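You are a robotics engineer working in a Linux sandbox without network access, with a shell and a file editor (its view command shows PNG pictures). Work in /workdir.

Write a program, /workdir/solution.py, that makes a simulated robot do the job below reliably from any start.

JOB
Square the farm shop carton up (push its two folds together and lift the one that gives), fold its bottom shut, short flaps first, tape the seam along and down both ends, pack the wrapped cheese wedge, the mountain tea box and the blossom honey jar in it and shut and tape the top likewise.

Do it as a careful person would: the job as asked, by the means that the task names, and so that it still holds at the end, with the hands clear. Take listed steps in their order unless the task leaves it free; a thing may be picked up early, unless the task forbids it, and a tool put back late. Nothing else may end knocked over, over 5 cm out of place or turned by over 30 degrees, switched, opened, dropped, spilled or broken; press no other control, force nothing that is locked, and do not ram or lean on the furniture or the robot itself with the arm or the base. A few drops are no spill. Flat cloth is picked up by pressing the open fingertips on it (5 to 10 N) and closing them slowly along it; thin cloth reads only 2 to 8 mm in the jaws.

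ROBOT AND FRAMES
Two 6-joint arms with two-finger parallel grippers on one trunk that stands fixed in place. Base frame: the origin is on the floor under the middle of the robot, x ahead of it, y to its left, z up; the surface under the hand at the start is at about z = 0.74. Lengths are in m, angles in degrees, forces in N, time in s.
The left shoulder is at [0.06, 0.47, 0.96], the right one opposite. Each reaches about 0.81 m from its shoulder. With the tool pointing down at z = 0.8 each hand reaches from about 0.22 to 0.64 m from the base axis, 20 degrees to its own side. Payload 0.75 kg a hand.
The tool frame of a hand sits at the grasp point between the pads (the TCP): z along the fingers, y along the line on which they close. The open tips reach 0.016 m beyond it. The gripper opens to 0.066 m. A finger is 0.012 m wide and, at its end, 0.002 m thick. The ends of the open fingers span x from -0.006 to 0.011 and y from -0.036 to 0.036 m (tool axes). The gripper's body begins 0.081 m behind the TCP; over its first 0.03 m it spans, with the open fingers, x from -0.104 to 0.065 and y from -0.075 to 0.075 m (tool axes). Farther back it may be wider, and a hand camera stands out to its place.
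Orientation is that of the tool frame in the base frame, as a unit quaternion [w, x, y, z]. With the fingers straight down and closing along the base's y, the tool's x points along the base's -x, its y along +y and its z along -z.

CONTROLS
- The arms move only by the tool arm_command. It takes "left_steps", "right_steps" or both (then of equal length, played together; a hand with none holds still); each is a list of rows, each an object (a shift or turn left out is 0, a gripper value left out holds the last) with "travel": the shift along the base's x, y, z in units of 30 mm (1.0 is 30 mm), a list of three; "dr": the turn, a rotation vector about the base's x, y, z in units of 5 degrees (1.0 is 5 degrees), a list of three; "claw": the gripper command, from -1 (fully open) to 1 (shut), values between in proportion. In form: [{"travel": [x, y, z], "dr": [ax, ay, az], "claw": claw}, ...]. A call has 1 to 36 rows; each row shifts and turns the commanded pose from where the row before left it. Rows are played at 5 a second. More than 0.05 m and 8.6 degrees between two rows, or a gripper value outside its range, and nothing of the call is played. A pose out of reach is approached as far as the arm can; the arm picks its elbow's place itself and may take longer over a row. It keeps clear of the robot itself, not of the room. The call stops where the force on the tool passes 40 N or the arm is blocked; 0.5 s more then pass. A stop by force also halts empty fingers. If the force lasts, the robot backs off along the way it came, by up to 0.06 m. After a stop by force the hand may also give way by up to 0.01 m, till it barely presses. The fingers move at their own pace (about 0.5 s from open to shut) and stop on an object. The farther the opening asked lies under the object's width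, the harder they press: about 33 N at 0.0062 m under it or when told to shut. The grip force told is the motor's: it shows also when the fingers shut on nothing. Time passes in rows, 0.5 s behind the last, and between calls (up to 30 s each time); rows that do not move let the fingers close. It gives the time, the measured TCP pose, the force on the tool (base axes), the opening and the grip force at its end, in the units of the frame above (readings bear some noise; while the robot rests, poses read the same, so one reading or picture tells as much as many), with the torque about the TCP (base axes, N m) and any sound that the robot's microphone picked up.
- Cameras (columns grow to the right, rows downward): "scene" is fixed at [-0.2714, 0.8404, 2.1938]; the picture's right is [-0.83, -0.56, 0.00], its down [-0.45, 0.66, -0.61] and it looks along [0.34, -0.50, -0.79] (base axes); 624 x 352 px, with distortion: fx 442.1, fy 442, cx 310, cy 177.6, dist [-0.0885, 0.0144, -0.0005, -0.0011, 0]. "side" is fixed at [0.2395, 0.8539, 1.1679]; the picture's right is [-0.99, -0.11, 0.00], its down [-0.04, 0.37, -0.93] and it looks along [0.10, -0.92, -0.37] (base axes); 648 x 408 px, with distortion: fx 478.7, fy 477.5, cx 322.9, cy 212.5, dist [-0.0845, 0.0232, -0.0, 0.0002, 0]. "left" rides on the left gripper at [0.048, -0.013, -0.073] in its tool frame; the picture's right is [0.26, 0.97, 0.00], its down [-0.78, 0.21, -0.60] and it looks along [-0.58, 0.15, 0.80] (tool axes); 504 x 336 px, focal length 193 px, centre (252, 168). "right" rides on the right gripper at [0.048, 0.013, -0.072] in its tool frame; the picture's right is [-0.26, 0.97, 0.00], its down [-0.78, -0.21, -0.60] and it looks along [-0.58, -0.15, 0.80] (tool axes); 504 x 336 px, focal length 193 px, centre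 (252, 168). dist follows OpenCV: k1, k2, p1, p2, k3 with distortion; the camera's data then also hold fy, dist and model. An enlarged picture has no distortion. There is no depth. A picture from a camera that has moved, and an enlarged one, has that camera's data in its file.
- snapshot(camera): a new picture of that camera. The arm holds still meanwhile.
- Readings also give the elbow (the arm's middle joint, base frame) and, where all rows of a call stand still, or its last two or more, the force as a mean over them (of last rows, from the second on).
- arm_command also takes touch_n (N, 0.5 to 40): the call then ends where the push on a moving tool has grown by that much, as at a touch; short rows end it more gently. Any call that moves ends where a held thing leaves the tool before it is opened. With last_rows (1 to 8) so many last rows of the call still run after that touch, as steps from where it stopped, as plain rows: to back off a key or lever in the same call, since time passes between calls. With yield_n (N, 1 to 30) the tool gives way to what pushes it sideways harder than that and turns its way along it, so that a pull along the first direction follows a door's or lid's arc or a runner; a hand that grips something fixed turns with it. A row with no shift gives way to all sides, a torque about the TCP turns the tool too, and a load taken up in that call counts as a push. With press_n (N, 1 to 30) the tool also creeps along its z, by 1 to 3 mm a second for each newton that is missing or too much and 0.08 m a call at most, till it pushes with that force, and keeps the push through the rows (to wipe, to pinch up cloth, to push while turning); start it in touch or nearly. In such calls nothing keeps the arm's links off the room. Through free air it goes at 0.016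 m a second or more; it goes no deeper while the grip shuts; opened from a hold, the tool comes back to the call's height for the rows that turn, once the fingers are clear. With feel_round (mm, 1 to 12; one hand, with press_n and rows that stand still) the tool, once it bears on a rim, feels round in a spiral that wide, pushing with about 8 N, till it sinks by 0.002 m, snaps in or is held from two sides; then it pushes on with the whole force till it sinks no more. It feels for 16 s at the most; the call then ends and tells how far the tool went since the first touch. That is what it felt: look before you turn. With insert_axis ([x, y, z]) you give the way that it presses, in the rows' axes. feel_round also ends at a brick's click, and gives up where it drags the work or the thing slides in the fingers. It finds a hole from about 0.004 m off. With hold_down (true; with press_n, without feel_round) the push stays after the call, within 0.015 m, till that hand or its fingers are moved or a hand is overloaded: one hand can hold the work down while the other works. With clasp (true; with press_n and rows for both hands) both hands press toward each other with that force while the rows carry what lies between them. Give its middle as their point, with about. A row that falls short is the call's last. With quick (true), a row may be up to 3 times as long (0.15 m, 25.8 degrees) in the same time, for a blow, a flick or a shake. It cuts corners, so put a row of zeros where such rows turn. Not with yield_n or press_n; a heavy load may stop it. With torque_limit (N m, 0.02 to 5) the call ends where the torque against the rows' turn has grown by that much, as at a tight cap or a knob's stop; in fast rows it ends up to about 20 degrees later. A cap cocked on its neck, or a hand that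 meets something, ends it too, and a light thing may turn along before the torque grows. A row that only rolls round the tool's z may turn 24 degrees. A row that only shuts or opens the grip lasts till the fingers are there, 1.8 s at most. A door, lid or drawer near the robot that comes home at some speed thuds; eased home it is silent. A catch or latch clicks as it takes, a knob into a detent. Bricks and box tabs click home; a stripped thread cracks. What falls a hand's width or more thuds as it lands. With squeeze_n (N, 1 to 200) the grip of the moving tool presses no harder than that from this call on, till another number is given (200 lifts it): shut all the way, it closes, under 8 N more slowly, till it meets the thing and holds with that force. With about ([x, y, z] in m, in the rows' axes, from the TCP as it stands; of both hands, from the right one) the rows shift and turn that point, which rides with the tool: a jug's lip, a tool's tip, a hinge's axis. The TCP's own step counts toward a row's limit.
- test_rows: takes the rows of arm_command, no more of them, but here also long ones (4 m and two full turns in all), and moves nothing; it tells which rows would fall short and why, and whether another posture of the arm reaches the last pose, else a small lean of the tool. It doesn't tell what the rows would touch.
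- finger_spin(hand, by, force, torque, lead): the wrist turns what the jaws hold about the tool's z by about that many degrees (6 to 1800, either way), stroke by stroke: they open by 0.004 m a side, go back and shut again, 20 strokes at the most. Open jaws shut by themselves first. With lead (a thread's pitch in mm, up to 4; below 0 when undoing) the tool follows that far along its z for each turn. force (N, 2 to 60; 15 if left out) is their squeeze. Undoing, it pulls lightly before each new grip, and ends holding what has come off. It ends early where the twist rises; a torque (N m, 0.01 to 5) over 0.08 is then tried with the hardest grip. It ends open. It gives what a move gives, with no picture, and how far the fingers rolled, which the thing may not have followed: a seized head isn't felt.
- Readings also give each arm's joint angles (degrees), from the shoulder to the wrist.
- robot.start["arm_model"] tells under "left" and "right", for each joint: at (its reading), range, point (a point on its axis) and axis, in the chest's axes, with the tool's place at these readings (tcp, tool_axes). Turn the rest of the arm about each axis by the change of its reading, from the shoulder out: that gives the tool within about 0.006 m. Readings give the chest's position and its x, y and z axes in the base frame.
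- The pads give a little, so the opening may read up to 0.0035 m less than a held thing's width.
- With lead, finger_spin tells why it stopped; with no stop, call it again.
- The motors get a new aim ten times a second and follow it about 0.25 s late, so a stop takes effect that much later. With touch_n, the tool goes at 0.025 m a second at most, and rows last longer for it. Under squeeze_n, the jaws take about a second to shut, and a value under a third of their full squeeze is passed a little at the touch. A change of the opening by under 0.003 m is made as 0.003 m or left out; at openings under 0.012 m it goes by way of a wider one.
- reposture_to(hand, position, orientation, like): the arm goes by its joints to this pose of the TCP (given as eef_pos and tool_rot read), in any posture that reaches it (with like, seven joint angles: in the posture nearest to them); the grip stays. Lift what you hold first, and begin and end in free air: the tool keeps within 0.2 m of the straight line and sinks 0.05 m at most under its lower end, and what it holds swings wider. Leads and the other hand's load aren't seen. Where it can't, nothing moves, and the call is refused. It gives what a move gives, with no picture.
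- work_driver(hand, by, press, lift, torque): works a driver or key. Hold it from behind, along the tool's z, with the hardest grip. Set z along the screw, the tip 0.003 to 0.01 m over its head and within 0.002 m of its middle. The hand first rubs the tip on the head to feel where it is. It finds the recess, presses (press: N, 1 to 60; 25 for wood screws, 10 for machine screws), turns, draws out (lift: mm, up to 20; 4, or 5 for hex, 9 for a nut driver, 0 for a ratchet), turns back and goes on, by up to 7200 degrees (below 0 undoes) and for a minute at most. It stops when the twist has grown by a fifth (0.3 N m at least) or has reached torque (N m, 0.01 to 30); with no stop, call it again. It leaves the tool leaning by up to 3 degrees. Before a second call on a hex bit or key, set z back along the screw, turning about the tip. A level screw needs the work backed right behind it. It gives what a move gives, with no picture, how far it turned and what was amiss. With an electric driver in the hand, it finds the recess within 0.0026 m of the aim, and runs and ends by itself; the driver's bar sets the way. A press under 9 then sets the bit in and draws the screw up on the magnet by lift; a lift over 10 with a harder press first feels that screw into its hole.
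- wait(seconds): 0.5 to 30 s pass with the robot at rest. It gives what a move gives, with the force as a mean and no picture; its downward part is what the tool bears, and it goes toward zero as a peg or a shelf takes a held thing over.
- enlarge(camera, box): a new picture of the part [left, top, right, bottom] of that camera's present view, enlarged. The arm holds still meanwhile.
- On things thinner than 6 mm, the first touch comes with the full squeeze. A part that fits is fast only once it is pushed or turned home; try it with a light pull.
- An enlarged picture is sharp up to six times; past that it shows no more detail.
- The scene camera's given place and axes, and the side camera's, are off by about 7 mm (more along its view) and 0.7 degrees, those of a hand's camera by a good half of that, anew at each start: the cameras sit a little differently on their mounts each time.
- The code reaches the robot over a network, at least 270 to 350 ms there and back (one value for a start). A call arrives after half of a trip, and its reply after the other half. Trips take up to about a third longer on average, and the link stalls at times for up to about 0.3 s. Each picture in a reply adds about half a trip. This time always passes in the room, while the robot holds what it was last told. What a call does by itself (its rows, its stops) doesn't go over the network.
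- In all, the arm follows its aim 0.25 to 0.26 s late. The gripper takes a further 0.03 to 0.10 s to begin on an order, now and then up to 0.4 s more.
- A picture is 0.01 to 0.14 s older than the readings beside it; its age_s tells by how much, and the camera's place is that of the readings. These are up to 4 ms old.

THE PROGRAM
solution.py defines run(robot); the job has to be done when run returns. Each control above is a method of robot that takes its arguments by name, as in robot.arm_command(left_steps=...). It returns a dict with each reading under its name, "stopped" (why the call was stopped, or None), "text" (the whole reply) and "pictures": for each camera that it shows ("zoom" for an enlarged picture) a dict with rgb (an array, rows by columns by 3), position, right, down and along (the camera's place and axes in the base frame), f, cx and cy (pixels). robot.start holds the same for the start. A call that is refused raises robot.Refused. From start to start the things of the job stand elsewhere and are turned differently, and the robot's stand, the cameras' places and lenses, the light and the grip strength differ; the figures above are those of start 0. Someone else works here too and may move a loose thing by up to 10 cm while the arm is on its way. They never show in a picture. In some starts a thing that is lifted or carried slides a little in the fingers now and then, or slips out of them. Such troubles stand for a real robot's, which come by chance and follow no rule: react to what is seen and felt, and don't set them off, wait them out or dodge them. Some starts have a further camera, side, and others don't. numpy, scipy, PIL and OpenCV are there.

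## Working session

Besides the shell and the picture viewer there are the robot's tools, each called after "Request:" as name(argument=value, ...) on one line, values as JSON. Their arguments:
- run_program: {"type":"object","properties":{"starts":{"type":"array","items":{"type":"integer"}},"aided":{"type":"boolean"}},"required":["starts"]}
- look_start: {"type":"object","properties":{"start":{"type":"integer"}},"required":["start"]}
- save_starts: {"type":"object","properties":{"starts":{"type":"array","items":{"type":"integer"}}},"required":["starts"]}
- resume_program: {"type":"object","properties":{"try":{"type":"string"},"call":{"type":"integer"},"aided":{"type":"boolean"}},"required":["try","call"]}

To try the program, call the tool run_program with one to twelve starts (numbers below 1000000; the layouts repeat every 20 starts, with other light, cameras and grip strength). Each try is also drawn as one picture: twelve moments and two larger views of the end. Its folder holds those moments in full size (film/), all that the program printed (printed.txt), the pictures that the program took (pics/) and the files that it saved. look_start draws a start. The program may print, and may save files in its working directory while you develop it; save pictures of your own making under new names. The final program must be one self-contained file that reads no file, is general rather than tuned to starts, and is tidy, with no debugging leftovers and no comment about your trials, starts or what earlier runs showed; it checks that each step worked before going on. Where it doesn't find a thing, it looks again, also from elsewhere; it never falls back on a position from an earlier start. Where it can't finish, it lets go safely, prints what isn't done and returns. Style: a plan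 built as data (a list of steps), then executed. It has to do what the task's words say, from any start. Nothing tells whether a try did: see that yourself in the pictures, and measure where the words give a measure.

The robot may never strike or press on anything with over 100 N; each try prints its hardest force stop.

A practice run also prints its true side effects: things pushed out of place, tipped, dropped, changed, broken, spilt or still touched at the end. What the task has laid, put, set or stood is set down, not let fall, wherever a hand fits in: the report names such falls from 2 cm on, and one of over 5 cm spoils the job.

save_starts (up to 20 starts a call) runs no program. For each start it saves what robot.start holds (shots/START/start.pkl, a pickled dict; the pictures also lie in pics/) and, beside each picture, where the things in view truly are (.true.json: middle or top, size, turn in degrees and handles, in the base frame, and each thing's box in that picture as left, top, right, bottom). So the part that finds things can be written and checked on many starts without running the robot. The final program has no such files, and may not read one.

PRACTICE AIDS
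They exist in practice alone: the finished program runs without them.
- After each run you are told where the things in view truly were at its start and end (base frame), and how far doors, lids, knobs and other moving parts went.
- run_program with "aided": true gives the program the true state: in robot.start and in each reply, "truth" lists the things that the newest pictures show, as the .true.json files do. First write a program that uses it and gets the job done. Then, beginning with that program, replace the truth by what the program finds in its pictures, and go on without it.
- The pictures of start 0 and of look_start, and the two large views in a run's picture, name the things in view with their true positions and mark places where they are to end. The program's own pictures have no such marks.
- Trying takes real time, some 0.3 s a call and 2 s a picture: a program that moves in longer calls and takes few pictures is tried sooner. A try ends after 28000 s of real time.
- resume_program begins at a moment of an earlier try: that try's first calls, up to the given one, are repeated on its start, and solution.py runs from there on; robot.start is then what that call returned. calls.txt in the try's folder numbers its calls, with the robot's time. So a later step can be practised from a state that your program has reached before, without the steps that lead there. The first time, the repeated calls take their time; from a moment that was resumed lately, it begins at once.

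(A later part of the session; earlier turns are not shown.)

```bash
cd /workdir; cat src/d2_goods.py src/e_plan.py; cat x/w.py x/shot.py
```

```text
# ---------------------------------------------------------------------------------------------
# Steps: picking things up and making room
# ---------------------------------------------------------------------------------------------

SHELF = [(0.575, 0.255), (0.255, 0.2), (0.575, 0.16), (0.565, 0.08)]    # where the goods wait
RELAYS = block((0.4, 0.47, 0.33), (0.05, -0.03, 0.12), [0])[:, :2]      # both hands reach these
ROOM_NEEDED = [(0.22, 0.505, -0.5, 0.135), (0.3, 0.505, 0.135, 0.5)]    # x and y ranges, for the hands
PACKING_LEAN = 15
LEANS = (PACKING_LEAN, 0, 25, -15, 35, 45)
CARRYING = 0.85                                                         # goods pass over each other


def grips(thing, leans):
    """The poses in which a hand can hold a thing, in the thing's frame."""
    return [Pose(thing.grip, leaning(yaw, lean, yaw), WIDE) for lean in leans for yaw in thing.grip_turns]


def hover(pose):
    return pose.back(0.1) + Z * 0.025


def is_clear(job, thing, points, margin):
    """Whether points keep off the robot's platform and off all things but one."""
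    low, high = PLATFORM.min(0), PLATFORM.max(0)
    return not (((low < points) & (points < high)).all(1).any()
                or any(other.touches(place, points, margin)
                       for other, place in job.places.items() if other is not thing))


def can_hold(job, side, thing, place, grip):
    pose = table_frame(place) @ grip
    points = np.r_[pose.place(HAND_POINTS), pose.back(0.025).place(HAND_POINTS)]
    return (reachable(side, pose, hover(pose)) and lowest(pose) > TABLE + 0.002
            and is_clear(job, thing, points, 0.006))


def packing_grip(job, thing, place):
    options = [grip for grip in grips(thing, [PACKING_LEAN]) if can_hold(job, "left", thing, place, grip)]
    return min(options, key=lambda grip: abs(inverse("left", table_frame(place) @ grip)[5]), default=None)


def out_of_the_way(thing, place):
    x, y, _ = thing.footprint(place).T
    return not any(((x0 < x) & (x < x1) & (y0 < y) & (y < y1)).any() for x0, x1, y0, y1 in ROOM_NEEDED)


def way_to_move(job, side, thing, place):
    """A grip on a thing, and a free place to take it to: on the shelf with the left hand, or to
    where the left hand reaches with the right one. None if there is none."""
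    held = [grip for grip in grips(thing, LEANS) if can_hold(job, side, thing, place, grip)]
    for spot, grip, yaw in itertools.product(SHELF if side == "left" else RELAYS, held, range(0, 360, 30)):
        goal = np.r_[spot, yaw]
        if ((side == "right" or out_of_the_way(thing, goal)) and is_clear(job, thing, thing.footprint(goal), 0.028)
                and can_hold(job, side, thing, goal, grip) and packing_grip(job, thing, goal)):
            return grip, goal
    return None


def pick_up(job, side, thing, grip, squeeze, above):
    """Closes a hand on a thing, looking twice on the way. Returns False, with the thing's place
    renewed, if it was not where it was thought to be or is not between the fingers."""
    rig, arm = job.rig, job.rig[side]
    rig.travel({side: hover(table_frame(job.places[thing]) @ grip)}, above=above)
    for distance in (0.06, 0.03):
        known, seen = table_frame(job.places[thing]), search([rig.look(side)], thing, job.places[thing])
        if seen is None:
            find(job, thing)
            return False
        job.places[thing] = seen
        pose = table_frame(seen) @ grip
        if norm(pose.p - (known @ grip).p) > 0.025 or abs(turn_of(pose.R @ (known @ grip).R.T)[2]) > 15:
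            return False
        rig.move({side: pose.back(distance)}, rest=2)
    if rig.move({side: pose}, step=0.01, rest=2, free=0, must=False) and norm(arm.lag) < 0.009:
        if abs(rig.grip(side, 0, squeeze) - thing.grip_width) < 0.009:
            job.held = (side, thing, grip.inverted)
            del job.places[thing]
            return True
        rig.grip(side, WIDE)
    rig.move({side: hover(pose)})
    find(job, thing)
    return False


def let_go(job):
    side, _, _ = job.held
    job.rig.grip(side, WIDE)
    job.rig[side].load, job.held = (0.0, TIP), None


def lift_good(job, side, thing, grip, above):
    if not pick_up(job, side, thing, grip, 15, above):
        return False
    arm = job.rig[side]
    pose, arm.load = arm.aim.but(opening=None), (0.15, np.zeros(3))
    job.rig.move({side: pose + Z * 0.025}, {side: hover(pose)}, step=0.02, free=0)
    return True


def move_good(job, side, thing, grip, goal):
    """Takes one of the goods to another place on the table; returns whether it got there."""
    rig, pose = job.rig, (table_frame(goal) @ grip).but(opening=None)
    if not lift_good(job, side, thing, grip, CARRYING):
        return False
    rig.travel({side: hover(pose)}, above=CARRYING)
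    rig.move({side: pose + Z * 0.025}, rest=1)
    rig.move({side: pose}, step=0.007, rest=2, free=0)
    let_go(job)
    rig.move({side: pose.back(0.04)}, {side: hover(pose)}, rest=1)
    seen = search([rig.look(side)], thing, goal)
    if seen is None:
        find(job, thing)
    else:
        job.places[thing] = seen
    return norm(job.places[thing][:2] - goal[:2]) < 0.015


def slide_box(job, thing):
    """Draws a box that no hand can grip to where one can, with the fingertips on its top."""
    rig, place = job.rig, job.places[thing]
    top = vec(place[0], place[1], TABLE + thing.room[2])
    for tilt, side in itertools.product((25, 35, 45, 55), SIDES):
        toward = heading(top - SHOULDER[side])
        touch = tips_at(top, leaning(toward, tilt, toward), vec(0.008, 0, 0.016), opening=0.015)
        if not reachable(side, touch, touch + Z * 0.04):
            continue
        for length, way in itertools.product((0.05, 0.08, 0.11), range(90, 271, 30)):
            shift = length * vec(cos(way), sin(way), 0)
            if (all(is_clear(job, thing, thing.footprint(place + shift * k / 4), 0.005) for k in range(1, 5))
                    and reachable(side, touch + shift)
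                    and all(any(way_to_move(job, hand, thing, place + shift * k) for hand in SIDES) for k in (0.8, 1))):
                rig.travel({side: touch + Z * 0.04}, above=CARRYING)
                pressed = (touch + Z * -0.003).but(push=Z * -5)
                rig.move({side: touch + Z * 0.008}, {side: pressed}, {side: pressed + shift},
                         {side: touch + shift + Z * 0.05}, step=0.008, free=0)
                rig.travel({side: PARK[side]}, above=CARRYING)
                find(job, thing)
                return True
    return False


def make_room(job):
    """Sets the goods aside, where they are out of the way and the left hand can fetch them."""
    find(job, *GOODS)
    waiting = list(GOODS)
    for _ in range(12):
        ways = ((side, thing, way_to_move(job, side, thing, job.places[thing]))
                for side in SIDES for thing in waiting)
        side, thing, way = next((entry for entry in ways if entry[2]), (None, None, None))
        if not way:
            job.rig.travel(PARK, above=CARRYING)
            if not any(slide_box(job, thing) for thing in waiting if thing is not JAR):
                raise Failed("no hand can get at the " + waiting[0].name)
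        elif side == "right":
            job.rig.travel({"left": PARK["left"]}, above=CARRYING)
            move_good(job, side, thing, *way)
            job.rig.travel({side: PARK[side]}, above=CARRYING)
        elif move_good(job, side, thing, *way):
            waiting.remove(thing)
        if not waiting:
            return
    raise Failed("the goods could not be set aside")


# ---------------------------------------------------------------------------------------------
# The plan
# ---------------------------------------------------------------------------------------------

def taping(end):
    return [("take the tape gun", take_gun),
            (f"tape the {end}'s far end", tape_far_end),
            (f"tape the {end}'s seam and near end", tape_near_end),
            ("put the tape gun back", return_gun),
            (f"check the {end}", check_shut)]


PLAN = [
    ("find the flat carton and calibrate the arms", calibrate_arms),
    ("set the goods aside", make_room),
    ("slide the flat carton between the arms", centre_carton),
    ("square the carton up", square_carton),
    ("stand it bottom up", stand_bottom_up),
    ("fold the bottom's short flaps", fold_bottom_short_flaps),
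    ("turn the seam toward the robot", turn_to_work_place),
    ("fold the bottom's long flaps", fold_bottom_long_flaps),
    *taping("bottom"),
    ("turn the carton upright", turn_upright),
    ("spread the top's long flaps", spread_long_flaps),
    ("pack the cheese wedge", pack, CHEESE, 0.062, 20),
    ("pack the tea box", pack, TEA, -0.062, -20),
    ("pack the honey jar", pack, JAR, 0, 0),
    ("fold the top's short flaps", fold_top_short_flaps),
    ("fold the top's long flaps", fold_top_long_flaps),
    *taping("top")]


def run(robot):
    job = Job(robot)
    for number, (_, action, *arguments) in enumerate(PLAN):
        try:
            action(job, *arguments)
        except Failed as failure:
            print(f"Stopped: {failure}. Not done: " + "; ".join(step[0] for step in PLAN[number:]) + ".")
            return
    print("The carton is packed and taped.")
VERBOSE = False
def where(job):
    SPY.snapshot(camera='scene'); T = SPY.fresh; t = T['red tape gun']; c = np.array(t['centre']); h = np.array(t['handles'][0])
    R = (job.rig['right'].pose @ job.held[2]).R; a = R @ vec(.0934, .017, 0); R = Rotation.align_vectors([c - h], [a])[0].as_matrix() @ R
    r = c + R @ (ROLLER - vec(-.0367, -.0098, .029)); i = SPY.truth['inside']; F = Pose(np.array(i.get('centre') or i.get('top')), rz(i['yaw'])); G = F.R.T @ R
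    return 'at %s psi %.0f ax %s C %s %d' % ((F.inverted.place(r) * 1000 - (0, 0, 7)).round().astype(int), heading([G[0, 0], -G[2, 0]]), (G[[0, 2], 2] * 57).round().astype(int), (F.p[:2] * 1000).round().astype(int), i['yaw'])
def roll(job, *w, step=.004):
    job.rig.heard = ""
    job.rig.move(*(gun_at(job, *x) for x in w), step=step, swing=2, rest=2, free=0); h = job.rig.heard; v = np.hstack(w[-1]); a = job.rig['right']
    say('c%d' % SPY.n, '%.0f %.0f f%.1f' % (v[0] * 1000, v[1] * 1000, norm(v[3:])), 'ez %.0f' % (a.lag[2] * 1000), 'M %.1f' % SPY.last['right_moment'][1], 'w%.0f' % (a.opening * 1000), where(job), h)
    return h.count('rip')
def walls(job):
    rig = job.rig; t = job.carton.place((-.113, 0, .02))
    P = [p for p in (looking_at(rig['left'], t, d, a, b, c) for d in (.25, .3) for a in (-70, -60, -50, -40) for b in (45, 55) for c in range(0, 360, 30)) if reachable('left', p) and lowest(p) > .9]
    P.sort(key=lambda p: norm(inverse('left', p) - inverse('left', PARK['left']))); rig.travel({'left': P[0]}, above=ALOFT); v = rig.look('left')
    u = v.project(t); im = SPY.enlarge(camera='left', box=[int(max(u[0] - 110, 0)), int(max(u[1] - 75, 0)), int(min(u[0] + 110, 504)), int(min(u[1] + 75, 336))])['pictures']['zoom']['rgb']; cv2.imwrite('z%03d_near.png' % SPY.n, im[:, :, ::-1])
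def shot(job):
    check_shut(job); walls(job)
PLAN[12] = ('shot', shot); PLAN[24] = ('shot', shot)
```

View /workdir/runs/066_start10/z292_near.png

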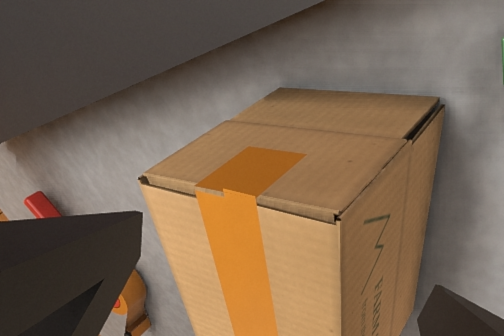

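```bash
cd /workdir; cat src/d3_carton.py src/d4_flaps.py
```

```text
# ---------------------------------------------------------------------------------------------
# Steps: squaring the carton and turning it
# ---------------------------------------------------------------------------------------------

SQUARING_PLACE = vec(0.378, -0.08, 0)
FOLD = (LENGTH + WIDTH) / 2             # from the flat carton's middle to its folds
END, FLANK = 0.113, 0.078               # from the squared carton's middle to its walls' outer faces
WORK_PLACE, WORK_YAW = vec(0.36, -0.015, 0), -18


def measure_lying(job, *guesses):
    return fit_carton(watch(job.rig), lying_carton, guesses, (0.03, 0.03, 10, 15))


def centre_carton(job):
    """Slides the flat carton between the arms with the fingertips on its top."""
    rig = job.rig

    def pins(place, lift, press=0):
        return {side: table_frame(place) @ tips_at((0.02, along, 0.011 + lift),
                                                   rz(-place[2]) @ leaning(-55 * SIDES[side], 18, -20 * SIDES[side]),
                                                   opening=0) for side, along in holds.items()}

    for _ in range(5):
        place = job.places[FLAT_CARTON]
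        if norm((place - SQUARING_PLACE)[:2]) < 0.012 and abs(place[2]) < 4:
            return
        holds = {"left": 0.12, "right": -0.1}
        if not reachable("left", pins(place, 0)["left"], pins(place, 0.05)["left"]):
            holds = {"right": 0.12}
        rig.travel({**PARK, **pins(place, 0.05)}, above=CARRYING)
        rig.move(pins(place, 0.012), rest=2)
        path = [place + (SQUARING_PLACE - place) * (min(2 * share, 1), share, share) for share in np.linspace(0, 1, 7)]
        rig.move(*({side: pose.but(push=Z * -5) for side, pose in pins(stop, -0.004).items()} for stop in path),
                 step=0.008, rest=2, free=0)
        rig.move(pins(SQUARING_PLACE, 0.05), step=0.015, free=0)
        job.places[FLAT_CARTON] = measure_lying(job, np.r_[SQUARING_PLACE, FLAT])[:3]
    raise Failed("the flat carton could not be brought between the arms")


def square_carton(job):
    """Pushes the folds together and lifts the right one, which gives. The walls are bent well past
    square, since they spring back."""
    rig = job.rig
    x, y, yaw, corner = *job.places[FLAT_CARTON], FLAT

    def stop(out, height, lean=24):
        return frame @ tips_at((0, LENGTH + out, height), leaning(-90, lean, 90), vec(0.008, 0, 0.016), opening=WIDE)

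    def lifter(y, height):
        return frame @ tips_at((0, y, height), leaning(90, 12, 0), vec(0.0025, -WIDE / 2, 0.016), opening=WIDE)

    def arc(angle, out=0.0):
        lead = np.interp(angle, (10, 30, 60, 90, 130), (0.028, 0.008, 0.004, -0.003, -0.012))
        drop = np.interp(angle, (10, 45), (0, 0.012))
        return lifter(lead - (WIDTH + out) * cos(angle), 0.003 - drop + (WIDTH + out) * sin(angle))

    def both(angle):
        return {"left": stop(0.006, np.interp(angle, (20, 60), (0.0005, 0.007)), np.interp(angle, (20, 80), (24, 38))),
                "right": arc(angle)}

    for attempt in range(4):
        frame = table_frame((x, y, yaw)) @ Pose(Y * (WIDTH * cos(corner) - LENGTH) / 2, np.eye(3))
        if corner < 15:
            rig.travel({"left": stop(0.006, 0.06), "right": lifter(-WIDTH - 0.015, 0.06)}, above=CARRYING)
            rig.move({"left": stop(0.006, 0.02), "right": lifter(-WIDTH - 0.01, 0.02)}, rest=2)
            rig.move({"left": stop(0.006, 0.01), "right": lifter(-WIDTH - 0.01, 0.008)}, step=0.005, rest=2)
            rig.move({"left": stop(0.006, 0.0005)}, step=0.005, free=0)
            push = 0.04 + 0.005 * attempt
            rig.move({"right": lifter(push - WIDTH, 0.008)}, step=0.006, rest=1, free=0)
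            rig.move({"right": lifter(push - WIDTH, 0.03)}, step=0.005, rest=1, free=0)
            corner = 10
        else:
            rig.travel({"left": stop(0.05, 0.1), "right": arc(corner, 0.04) + frame.R @ Y * -0.02}, above=0.95)
            rig.move({"left": stop(0.015, 0.008), "right": arc(corner) + frame.R @ Y * -0.02}, step=0.015, rest=2)
            frame = table_frame(SQUARING_PLACE + Y * (WIDTH - LENGTH) / 2)
            rig.move({"left": stop(0.006, 0.008), "right": arc(corner) + Y * -0.01}, step=0.008, free=0)
        rig.move(*(both(angle) for angle in np.r_[corner + 10:100:10, 104]), step=0.01, free=0)
        rig.move({"left": stop(0.02, 0.015, 38), "right": arc(106).but(push=Z * -3)}, {"left": stop(0.14, 0.08)}, free=0)
        bent = arc(130) + frame.R @ vec(0, 0.008, -0.011)
        rig.move(*({"right": arc(angle).but(push=Z * -3)} for angle in (110, 120, 130)), {"right": bent.but(push=Z * -3)},
                 step=0.008, rest=8, free=0)
        rig.move(*({"right": bent + frame.R @ way} for way in vec((0, -0.04, 0.03), (0, -0.08, 0.06), (0, -0.1, 0.1))),
                 step=0.008, free=0)
        x, y, yaw, corner = measure_lying(job, *(
            np.r_[frame.place(Y * (LENGTH - WIDTH * cos(angle)) / 2)[:2], yaw, angle] for angle in (FLAT, 60, 90)))
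        if corner > 80:
            del job.places[FLAT_CARTON]
            job.carton = Pose(lying_frame(x, y, yaw, corner).p, rz(yaw + 90))
            return
    raise Failed("the carton would not open out")


def clasp(middle, yaw, half, roll, tilt=0, offset=(0, 0, 0), twist=0):
    """Both hands' poses with their open fingertips on two opposite walls, half apart from the
    middle and rolled about the line between them. twist rolls the right hand further."""
    frame = Pose(middle, rz(yaw) @ ry(-roll))
    spot = TIP - X * 0.0055 * np.clip(tilt / 6, -1, 1)
    return {side: frame @ tips_at(offset + s * half * Y, ry(twist * (s < 0)) @ np.array([Z, -s * X, -s * Y]).T @ ry(tilt),
                                  spot, opening=WIDE) for side, s in SIDES.items()}


def stand_bottom_up(job):
    """Clasps the lying carton by its short walls and stands it on its top flaps."""
    rig, middle, yaw = job.rig, job.carton.p, heading(job.carton.R[:, 0]) - 90
    goal, tight = vec(0.39, -0.05, BOTTOM_UP), END - 0.009

    def hands(middle, yaw, half, roll):
        return clasp(middle, yaw, half, roll, offset=(0.016, 0, 0.02))

    rig.travel(hands(middle + Z * 0.07, yaw, END + 0.06, 90), above=0.88)
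    rig.move(hands(middle, yaw, END + 0.05, 90), hands(middle, yaw, END + 0.012, 90), rest=2)
    rig.move(hands(middle, yaw, END + 0.005, 90), step=0.005, rest=1)
    rig.move(hands(middle, yaw, tight, 90), step=0.004, rest=2, free=0)
    rig.move(hands(middle + Z * 0.03, yaw, tight, 90),
             *(hands(goal + Z * 0.0435, 0, tight, roll) for roll in range(90, -1, -10)), step=0.015, swing=6, free=0)
    rig.move(hands(goal, 0, tight, 0), hands(goal, 0, END + 0.01, 0), step=0.005, rest=1, free=0)
    rig.move(hands(goal + Z * 0.03, 0, END + 0.07, 0), step=0.015)
    job.carton = Pose(goal, rz(90))
    if abs(measure_carton(job, (0, 0, 0, 0)) - 90) > 12:
        raise Failed("the carton does not stand square")


def turn_to_work_place(job):
    """Pinches the near long flap and turns the carton till its seam points away from the robot."""
    rig = job.rig
    pinch = Pose(vec(0, FLANK - BOARD / 2, LONG_HINGE + 0.02), rz(180) @ DOWN, 0.04)
    start, goal = np.r_[job.carton.p[:2], heading(job.carton.R[:, 0])], WORK_PLACE + Z * (WORK_YAW + 180)
    path = [table_frame(start + (goal - start) * share) @ (pinch + Z * (BOTTOM_UP - TABLE))
            for share in np.linspace(0, 1, 9)]
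    rig.travel({"right": path[0] + Z * 0.09}, above=ALOFT)
    rig.move({"right": path[0]}, step=0.02, rest=2)
    if rig.grip("right", 0, 15) > 0.008:
        raise Failed("the carton's flap is not between the fingers")
    rig.move(*({"right": pose.but(opening=None)} for pose in path[1:]), swing=5, rest=2, free=0)
    rig.grip("right", 0.03)
    rig.move({"right": raised("right", path[-1].but(opening=None), ALOFT)}, step=0.02)
    job.carton = Pose(WORK_PLACE + Z * BOTTOM_UP, rz(WORK_YAW))
    measure_carton(job, (0, 95, 0, 95))


def turn_upright(job):
    """Clasps the carton by its long walls and turns it over onto its taped bottom."""
    rig, middle, yaw = job.rig, job.carton.p, heading(job.carton.R[:, 0])
    air, goal, tight = vec(0.37, -0.05, 0.93), WORK_PLACE + Z * (UPRIGHT + 0.002), FLANK - 0.009

    def hands(*how):
        return clasp(*how, twist=15)

    rig.travel(hands(middle + Z * 0.06, yaw, FLANK + 0.05, 0, -20), above=0.9)
    rig.move(hands(middle, yaw, FLANK + 0.03, 0, -15), hands(middle, yaw, FLANK + 0.01, 0, -15), rest=2)
    rig.move(hands(middle, yaw, FLANK + 0.004, 0, -15), step=0.005, rest=1)
    rig.move(hands(middle, yaw, tight, 0, -15), step=0.004, rest=2, free=0)
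    rig.move(hands(middle + Z * 0.03, yaw, tight, 0, -10), *(hands(air, 0, tight, roll, 0) for roll in range(0, 181, 10)),
             hands(goal + Z * 0.06, WORK_YAW, tight, 180, 15), hands(goal + Z * 0.02, WORK_YAW, tight, 180, 15),
             step=0.015, swing=5, free=0)
    rig.move(hands(goal, WORK_YAW, tight, 180, 15), hands(goal, WORK_YAW, FLANK + 0.012, 180, 15), step=0.005, free=0)
    rig.move(hands(goal + Z * 0.03, WORK_YAW, 0.12, 180, 20), hands(goal + Z * 0.16, WORK_YAW, 0.13, 160, 10), step=0.02)
    job.carton = Pose(WORK_PLACE + Z * UPRIGHT, rz(WORK_YAW))
    measure_carton(job, (0, 0, 0, 0))


# ---------------------------------------------------------------------------------------------
# Steps: the flaps, and packing
# ---------------------------------------------------------------------------------------------

# The fingertips' way over a short flap: inward from its wall, up from its hinge, and their lean.
# The flaps spring back by over a third, so they are pushed far down into the carton.
BOTTOM_TUCK = [(-0.04, 0.08, 30), (-0.012, 0.06, 30), (0.012, 0.058, 30), (0.03, 0.052, 30), (0.05, 0.025, 25),
               (0.052, 0.003, 20), (0.043, -0.024, 15), (0.03, -0.038, 8), (0.02, -0.04, 0), (0.014, -0.04, -6)]
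TOP_TUCK = [(-0.025, 0.11, 30), (-0.018, 0.06, 28), (0.01, 0.058, 25), (0.03, 0.052, 22), (0.05, 0.025, 18),
            (0.052, 0.003, 14), (0.046, -0.018, 10), (0.04, -0.03, 8), (0.032, -0.036, 6), (0.028, -0.039, 6)]

# A long flap's angle, and for each hand the distance from the hinge, the lean across the seam,
# the place along the seam and the lean along it.
CLOSING = vec((-60, 0.06, 35, 0, 0, 0.06, 45, 0, 0),
              (25, 0.064, 35, 0, 0, 0.064, 35, 0, 0),
              (60, 0.058, 35, 0, 0, 0.055, 38, 0, 0),
              (75, 0.056, 33, -0.02, 10, 0.05, 40, 0.02, 0),
              (90, 0.055, 25, -0.045, 20, 0.05, 40, 0.045, 0))
STRADDLE = 0.04                 # the left hand's opening, with a fingertip on either long flap


def fold_short_flaps(job, way, ends, hand):
    """Folds both short flaps at once, so that their pushes cancel, and lets the creases set."""
    def hands(inward, up, lean):
        return {side: job.carton @ tips_at((end * (END - inward), 0, SHORT_HINGE + up), hand(end, lean), opening=0)
                for side, end in ends.items()}

    rig = job.rig
    rig.travel(hands(*way[0]), above=job.carton.p[2] + LONG_HINGE + FLAP + 0.015)
    rig.move(hands(*way[1]), rest=2)
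    rig.move(*(hands(*stop) for stop in way[2:]), step=0.006, rest=2, free=0)
    rig.wait(15)
    depth = max(rig[side].pose.place(TIP)[2] for side in SIDES) - job.carton.p[2] - SHORT_HINGE
    rig.move(*(hands(*stop) for stop in way[-2:4:-1]), hands(0.045, 0.04, way[4][2]), hands(0.02, 0.1, 28),
             step=0.012, free=0)
    if depth > -0.012:
        raise Failed("the short flaps would not go down")


def fold_bottom_short_flaps(job):
    fold_short_flaps(job, BOTTOM_TUCK, {"left": 1, "right": -1}, lambda end, lean: leaning(90 + 90 * end, lean, -90))
    measure_carton(job, (0, 95, 0, 95))


def fold_top_short_flaps(job):
    fold_short_flaps(job, TOP_TUCK, {"left": -1, "right": 1}, lambda end, lean: leaning(90 * end, lean, 90 - 90 * end))
    measure_carton(job, (job.flaps[0], 80, job.flaps[2], 80))


def by_long_flap(side, angle, radius, face=1):
    """Where fingertips touch a long flap's outer face, or its inner one, in the carton's frame."""
    return vec(0, SIDES[side] * (FLANK - BOARD / 2 - radius * sin(angle) + face * 0.005 * cos(angle)),
               LONG_HINGE + radius * cos(angle) + face * 0.003 * sin(angle))


def closing(job, side, angle, aside=0.0):
    """The pose in which a hand has pushed its long flap to an angle, at least so far along the seam."""
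    columns = CLOSING.T[1:5] if side == "left" else CLOSING.T[5:]
    radius, lean, along, slant = (np.interp(angle, CLOSING[:, 0], column) for column in columns)
    point = by_long_flap(side, angle, radius) - X * SIDES[side] * max(abs(along), aside)
    if side == "left":
        return job.carton @ tips_at(point, rx(-lean) @ leaning(0, slant, 180 + max(50 - angle, 0) * 0.3),
                                    TIP - Y * STRADDLE / 2, opening=STRADDLE)
    return job.carton @ tips_at(point, leaning(90, lean, 90), opening=0)


def take_over_flaps(job):
    """The left hand sets a fingertip on each long flap, which frees the right hand."""
    def straddle(lean, along, slant, press):
        return job.carton @ tips_at((along, STRADDLE / 2, LONG_HINGE), rx(-lean) @ leaning(0, slant, 180),
                                    TIP - Y * STRADDLE / 2, push=Z * -press)

    rig, right = job.rig, closing(job, "right", 90, 0.06)
    rig.move({"left": straddle(12, -0.06, 25, 2), "right": right}, {"left": straddle(0, -0.07, 30, 8)},
             step=0.006, swing=4, rest=2, free=0)
    rig.move({"right": right + Z * 0.02}, {"right": right.back(0.09) + Z * 0.03}, step=0.02)
    if rig["left"].lag[2] > 0.014:
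        raise Failed("the long flaps would not shut")


def fold_bottom_long_flaps(job):
    rig = job.rig
    start = {side: closing(job, side, min(job.flaps[1 + s], 0) - 14) for side, s in SIDES.items()}
    rig.travel({side: pose.back(0.05) for side, pose in start.items()}, above=ALOFT)
    rig.move(start, step=0.015, rest=2)
    rig.move(*({side: closing(job, side, angle) for side in SIDES} for angle in (10, 25, 45, 60, 75, 90)),
             step=0.006, swing=4, rest=1, free=0)
    take_over_flaps(job)


def fold_top_long_flaps(job):
    """The goods keep the top's short flaps from taking a full set, so the left hand holds them
    down till the right long flap covers them; then it folds its own."""
    def holder(height, lean):
        return job.carton @ tips_at((0, 0.035, LONG_HINGE + height), leaning(-90, lean, 90), opening=WIDE)

    def sweep(side, first, last, aside=0.0):
        angles = np.linspace(first, last, int(abs(last - first) / 15) + 2)
        rig.move(*({side: closing(job, side, angle, aside)} for angle in angles), step=0.006, swing=4, rest=1, free=0)

    rig = job.rig
    start = {side: job.flaps[1 + s] - 17 for side, s in SIDES.items()}
    rig.travel({"left": holder(0.09, 12), "right": closing(job, "right", start["right"]).back(0.06)}, above=0.93)
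    rig.move({"left": holder(0.03, 8), "right": closing(job, "right", start["right"])}, step=0.015, rest=2)
    rig.move({"left": holder(-0.033, 8)}, step=0.006, rest=1, free=0)
    sweep("right", start["right"], 56)
    rig.move({"left": holder(0.02, 10)}, {"left": holder(0.1, 20) + job.carton.R @ Y * 0.03}, step=0.012, free=0)
    rig.travel({"left": closing(job, "left", start["left"], 0.04).back(0.06)}, above=0.93)
    sweep("right", 56, 90)
    rig.move({"left": closing(job, "left", start["left"], 0.04)}, step=0.015, rest=2)
    sweep("left", start["left"], 90, 0.04)
    take_over_flaps(job)


def spread_long_flaps(job):
    """Bends the top's long flaps outward, to let a hand into the carton."""
    def hands(angle, radius):
        return {side: job.carton @ tips_at(by_long_flap(side, angle, radius, -1), leaning(-90 * s, 15, 90 * s),
                                           opening=WIDE) for side, s in SIDES.items()}

    rig = job.rig
    for _ in range(2):
        inside = max(job.flaps[0], job.flaps[2], 0)
        rig.travel(hands(inside + 5, 0.11), above=0.94)
        rig.move(hands(inside + 10, 0.1), hands(inside + 15, 0.06), rest=2)
        rig.move(*(hands(angle, 0.055) for angle in (-10, -30, -50, -65, -75)), step=0.006, rest=4, free=0)
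        rig.move(*(hands(angle, 0.055) for angle in (-50, -30, -5)), hands(-5, 0.12), step=0.012, free=0)
        measure_carton(job, (-33, 0, -33, 0))
        if max(job.flaps[0], job.flaps[2]) < -15:
            return
    raise Failed("the top's long flaps would not stay spread")


def pack(job, thing, along, roll):
    """Sets one of the goods down across the carton. Near its ends the hand rolls to clear the flaps."""
    rig = job.rig
    for _ in range(5):
        grip = packing_grip(job, thing, job.places[thing])
        if grip is None:
            raise Failed(f"the {thing.name} is out of the left hand's reach")
        if lift_good(job, "left", thing, grip, 0.95):
            break
    else:
        raise Failed(f"the {thing.name} could not be picked up")
    rig.move({"left": raised("left", rig["left"].aim, 0.96)})
    floor = vec(along, -0.003, BOARD * 2 - LONG_HINGE + thing.room[1] * abs(sin(roll)))
    hand = Pose(floor, ry(-roll) @ rz(-90 - heading(-grip.R[:, 0]))) @ grip.but(opening=None)

    def inside(height):
        return {"left": job.carton @ (hand + vec(-along * np.clip(height * 2.7, 0, 0.42), 0, height))}

    rig.travel(inside(0.18), above=0.95)
    rig.move(inside(0.08), inside(0.02), step=0.012, rest=1)
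    rig.move(inside(0), step=0.005, rest=2, free=0)
    let_go(job)
    rig.move({"left": inside(0.015)["left"].back(0.02)}, inside(0.08), inside(0.18), step=0.015, free=0)
    measure_carton(job)
```

```bash
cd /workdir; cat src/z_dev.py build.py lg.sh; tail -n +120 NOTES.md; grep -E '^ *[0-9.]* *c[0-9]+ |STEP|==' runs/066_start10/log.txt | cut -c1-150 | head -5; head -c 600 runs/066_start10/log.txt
```

```text
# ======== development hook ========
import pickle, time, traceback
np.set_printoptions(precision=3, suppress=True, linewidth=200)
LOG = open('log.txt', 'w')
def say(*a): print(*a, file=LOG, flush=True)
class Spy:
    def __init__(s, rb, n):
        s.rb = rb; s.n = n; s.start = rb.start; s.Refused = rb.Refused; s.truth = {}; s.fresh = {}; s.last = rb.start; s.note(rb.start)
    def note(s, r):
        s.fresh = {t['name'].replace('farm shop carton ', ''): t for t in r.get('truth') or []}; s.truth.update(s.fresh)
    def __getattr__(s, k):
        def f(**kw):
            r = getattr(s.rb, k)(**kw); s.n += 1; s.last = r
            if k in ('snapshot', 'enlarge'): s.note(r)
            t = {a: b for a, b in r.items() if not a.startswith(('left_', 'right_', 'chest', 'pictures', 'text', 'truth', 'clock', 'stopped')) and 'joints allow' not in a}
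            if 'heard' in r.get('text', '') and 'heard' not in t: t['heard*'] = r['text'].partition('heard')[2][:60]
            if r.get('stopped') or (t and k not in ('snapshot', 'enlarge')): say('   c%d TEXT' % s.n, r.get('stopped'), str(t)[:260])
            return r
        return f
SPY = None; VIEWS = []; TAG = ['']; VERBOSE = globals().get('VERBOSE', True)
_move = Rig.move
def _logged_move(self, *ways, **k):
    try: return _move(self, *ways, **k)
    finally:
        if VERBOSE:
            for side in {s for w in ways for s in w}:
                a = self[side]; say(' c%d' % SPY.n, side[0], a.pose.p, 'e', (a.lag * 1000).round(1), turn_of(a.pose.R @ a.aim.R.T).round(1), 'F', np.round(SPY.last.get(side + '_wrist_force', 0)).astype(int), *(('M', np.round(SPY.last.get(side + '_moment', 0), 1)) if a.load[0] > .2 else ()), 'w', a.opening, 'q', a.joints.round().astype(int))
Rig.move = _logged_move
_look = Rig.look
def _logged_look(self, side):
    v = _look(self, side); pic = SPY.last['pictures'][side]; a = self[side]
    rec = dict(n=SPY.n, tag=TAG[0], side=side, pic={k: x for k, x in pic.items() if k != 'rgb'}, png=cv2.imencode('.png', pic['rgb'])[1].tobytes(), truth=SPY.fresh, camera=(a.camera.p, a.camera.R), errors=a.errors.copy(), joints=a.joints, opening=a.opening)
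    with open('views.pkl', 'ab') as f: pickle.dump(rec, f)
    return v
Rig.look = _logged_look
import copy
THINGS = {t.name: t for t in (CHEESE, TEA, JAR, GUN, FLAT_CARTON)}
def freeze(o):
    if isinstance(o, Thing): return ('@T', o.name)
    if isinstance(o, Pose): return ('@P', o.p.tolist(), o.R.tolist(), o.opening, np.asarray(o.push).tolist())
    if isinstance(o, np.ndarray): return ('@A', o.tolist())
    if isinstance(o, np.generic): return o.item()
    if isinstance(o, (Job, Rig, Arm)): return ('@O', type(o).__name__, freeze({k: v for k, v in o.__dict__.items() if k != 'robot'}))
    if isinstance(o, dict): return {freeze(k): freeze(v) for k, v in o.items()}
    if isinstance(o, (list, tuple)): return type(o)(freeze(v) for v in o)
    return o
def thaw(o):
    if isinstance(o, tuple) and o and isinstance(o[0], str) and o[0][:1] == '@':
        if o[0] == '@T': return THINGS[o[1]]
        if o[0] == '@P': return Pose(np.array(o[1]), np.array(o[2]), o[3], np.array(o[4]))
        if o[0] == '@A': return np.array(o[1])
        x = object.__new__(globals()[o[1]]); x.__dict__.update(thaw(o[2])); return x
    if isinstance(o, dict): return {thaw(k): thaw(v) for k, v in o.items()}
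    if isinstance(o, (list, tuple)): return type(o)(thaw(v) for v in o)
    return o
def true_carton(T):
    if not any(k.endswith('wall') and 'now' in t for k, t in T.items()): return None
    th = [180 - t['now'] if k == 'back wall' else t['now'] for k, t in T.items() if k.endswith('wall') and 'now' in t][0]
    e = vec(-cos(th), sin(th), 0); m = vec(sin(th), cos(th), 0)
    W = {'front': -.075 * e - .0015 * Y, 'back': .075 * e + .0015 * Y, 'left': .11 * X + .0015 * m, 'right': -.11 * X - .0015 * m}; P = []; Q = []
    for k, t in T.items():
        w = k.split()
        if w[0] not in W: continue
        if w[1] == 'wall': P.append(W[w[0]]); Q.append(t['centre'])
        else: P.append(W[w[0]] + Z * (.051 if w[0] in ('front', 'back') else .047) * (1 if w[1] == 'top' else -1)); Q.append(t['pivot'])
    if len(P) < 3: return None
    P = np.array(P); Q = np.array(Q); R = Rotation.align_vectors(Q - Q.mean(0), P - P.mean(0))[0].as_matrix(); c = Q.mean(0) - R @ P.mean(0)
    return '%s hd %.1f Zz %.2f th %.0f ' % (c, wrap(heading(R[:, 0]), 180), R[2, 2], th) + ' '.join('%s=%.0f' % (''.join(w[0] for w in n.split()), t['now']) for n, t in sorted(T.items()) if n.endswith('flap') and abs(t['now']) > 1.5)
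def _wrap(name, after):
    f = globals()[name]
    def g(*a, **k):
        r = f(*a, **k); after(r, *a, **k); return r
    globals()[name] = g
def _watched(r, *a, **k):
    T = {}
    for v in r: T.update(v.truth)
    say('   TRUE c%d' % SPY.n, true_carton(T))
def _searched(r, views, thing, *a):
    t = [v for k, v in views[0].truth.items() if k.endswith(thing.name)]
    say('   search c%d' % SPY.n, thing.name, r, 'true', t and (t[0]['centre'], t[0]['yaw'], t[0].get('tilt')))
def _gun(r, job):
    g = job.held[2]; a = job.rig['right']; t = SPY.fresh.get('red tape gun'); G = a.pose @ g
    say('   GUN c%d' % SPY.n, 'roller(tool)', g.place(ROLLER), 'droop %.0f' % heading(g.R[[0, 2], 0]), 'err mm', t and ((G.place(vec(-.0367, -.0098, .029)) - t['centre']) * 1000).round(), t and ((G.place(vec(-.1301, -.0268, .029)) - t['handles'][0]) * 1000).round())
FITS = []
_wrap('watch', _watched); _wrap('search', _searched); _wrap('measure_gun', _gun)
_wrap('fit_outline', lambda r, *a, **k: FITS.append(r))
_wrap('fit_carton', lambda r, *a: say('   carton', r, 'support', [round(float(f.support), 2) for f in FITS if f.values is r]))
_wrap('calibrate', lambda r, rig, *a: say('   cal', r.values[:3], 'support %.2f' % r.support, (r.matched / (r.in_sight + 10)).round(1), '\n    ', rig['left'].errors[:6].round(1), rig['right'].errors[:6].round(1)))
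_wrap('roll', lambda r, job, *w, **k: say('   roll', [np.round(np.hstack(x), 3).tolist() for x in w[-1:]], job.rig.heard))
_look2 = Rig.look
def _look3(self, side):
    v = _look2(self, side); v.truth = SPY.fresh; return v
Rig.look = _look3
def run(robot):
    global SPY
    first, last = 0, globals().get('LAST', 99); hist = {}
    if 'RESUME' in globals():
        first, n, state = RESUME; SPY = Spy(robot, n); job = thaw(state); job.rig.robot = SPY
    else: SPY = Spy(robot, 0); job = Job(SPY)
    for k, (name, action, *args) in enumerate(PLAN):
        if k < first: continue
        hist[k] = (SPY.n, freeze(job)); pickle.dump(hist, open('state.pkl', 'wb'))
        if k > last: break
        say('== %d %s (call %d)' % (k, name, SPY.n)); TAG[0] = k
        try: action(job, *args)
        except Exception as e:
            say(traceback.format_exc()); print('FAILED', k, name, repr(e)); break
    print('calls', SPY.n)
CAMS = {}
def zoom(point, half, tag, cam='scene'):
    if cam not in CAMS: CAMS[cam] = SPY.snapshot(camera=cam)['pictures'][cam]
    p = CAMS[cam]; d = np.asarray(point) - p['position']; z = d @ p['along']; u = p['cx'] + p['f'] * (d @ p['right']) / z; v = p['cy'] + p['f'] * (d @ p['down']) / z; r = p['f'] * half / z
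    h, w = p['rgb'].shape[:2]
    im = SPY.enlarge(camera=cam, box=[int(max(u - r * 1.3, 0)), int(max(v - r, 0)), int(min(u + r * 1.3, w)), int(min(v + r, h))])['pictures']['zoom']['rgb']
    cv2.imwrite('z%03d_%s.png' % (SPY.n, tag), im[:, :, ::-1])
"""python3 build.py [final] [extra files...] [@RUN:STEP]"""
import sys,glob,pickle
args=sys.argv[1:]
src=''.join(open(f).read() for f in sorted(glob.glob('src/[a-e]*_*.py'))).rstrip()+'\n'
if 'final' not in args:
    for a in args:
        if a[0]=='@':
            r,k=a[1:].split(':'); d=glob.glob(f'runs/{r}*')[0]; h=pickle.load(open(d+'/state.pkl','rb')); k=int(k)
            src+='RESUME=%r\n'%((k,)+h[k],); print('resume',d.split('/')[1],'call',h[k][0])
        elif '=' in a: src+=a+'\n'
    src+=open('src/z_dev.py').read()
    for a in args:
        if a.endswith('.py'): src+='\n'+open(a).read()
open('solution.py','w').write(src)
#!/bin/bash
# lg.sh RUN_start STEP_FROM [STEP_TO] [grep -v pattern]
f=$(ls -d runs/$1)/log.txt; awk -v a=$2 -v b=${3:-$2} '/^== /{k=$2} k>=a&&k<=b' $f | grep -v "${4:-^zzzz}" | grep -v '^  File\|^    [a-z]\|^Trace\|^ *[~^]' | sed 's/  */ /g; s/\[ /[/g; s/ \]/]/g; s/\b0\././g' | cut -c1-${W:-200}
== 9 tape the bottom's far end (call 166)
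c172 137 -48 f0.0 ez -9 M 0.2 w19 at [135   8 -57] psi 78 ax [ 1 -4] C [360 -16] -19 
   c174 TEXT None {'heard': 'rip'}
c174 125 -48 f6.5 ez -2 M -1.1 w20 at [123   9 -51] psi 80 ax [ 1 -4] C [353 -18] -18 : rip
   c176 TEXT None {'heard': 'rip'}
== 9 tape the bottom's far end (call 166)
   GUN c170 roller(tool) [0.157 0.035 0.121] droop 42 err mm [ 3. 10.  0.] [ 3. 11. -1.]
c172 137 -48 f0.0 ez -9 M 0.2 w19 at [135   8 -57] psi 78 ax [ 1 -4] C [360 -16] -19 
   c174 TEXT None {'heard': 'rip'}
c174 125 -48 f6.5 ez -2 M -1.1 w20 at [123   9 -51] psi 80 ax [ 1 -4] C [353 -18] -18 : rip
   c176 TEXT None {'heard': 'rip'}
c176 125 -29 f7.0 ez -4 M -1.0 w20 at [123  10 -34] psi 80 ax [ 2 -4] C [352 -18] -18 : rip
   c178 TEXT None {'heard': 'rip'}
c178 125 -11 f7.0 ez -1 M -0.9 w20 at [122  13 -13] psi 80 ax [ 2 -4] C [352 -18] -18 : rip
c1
```

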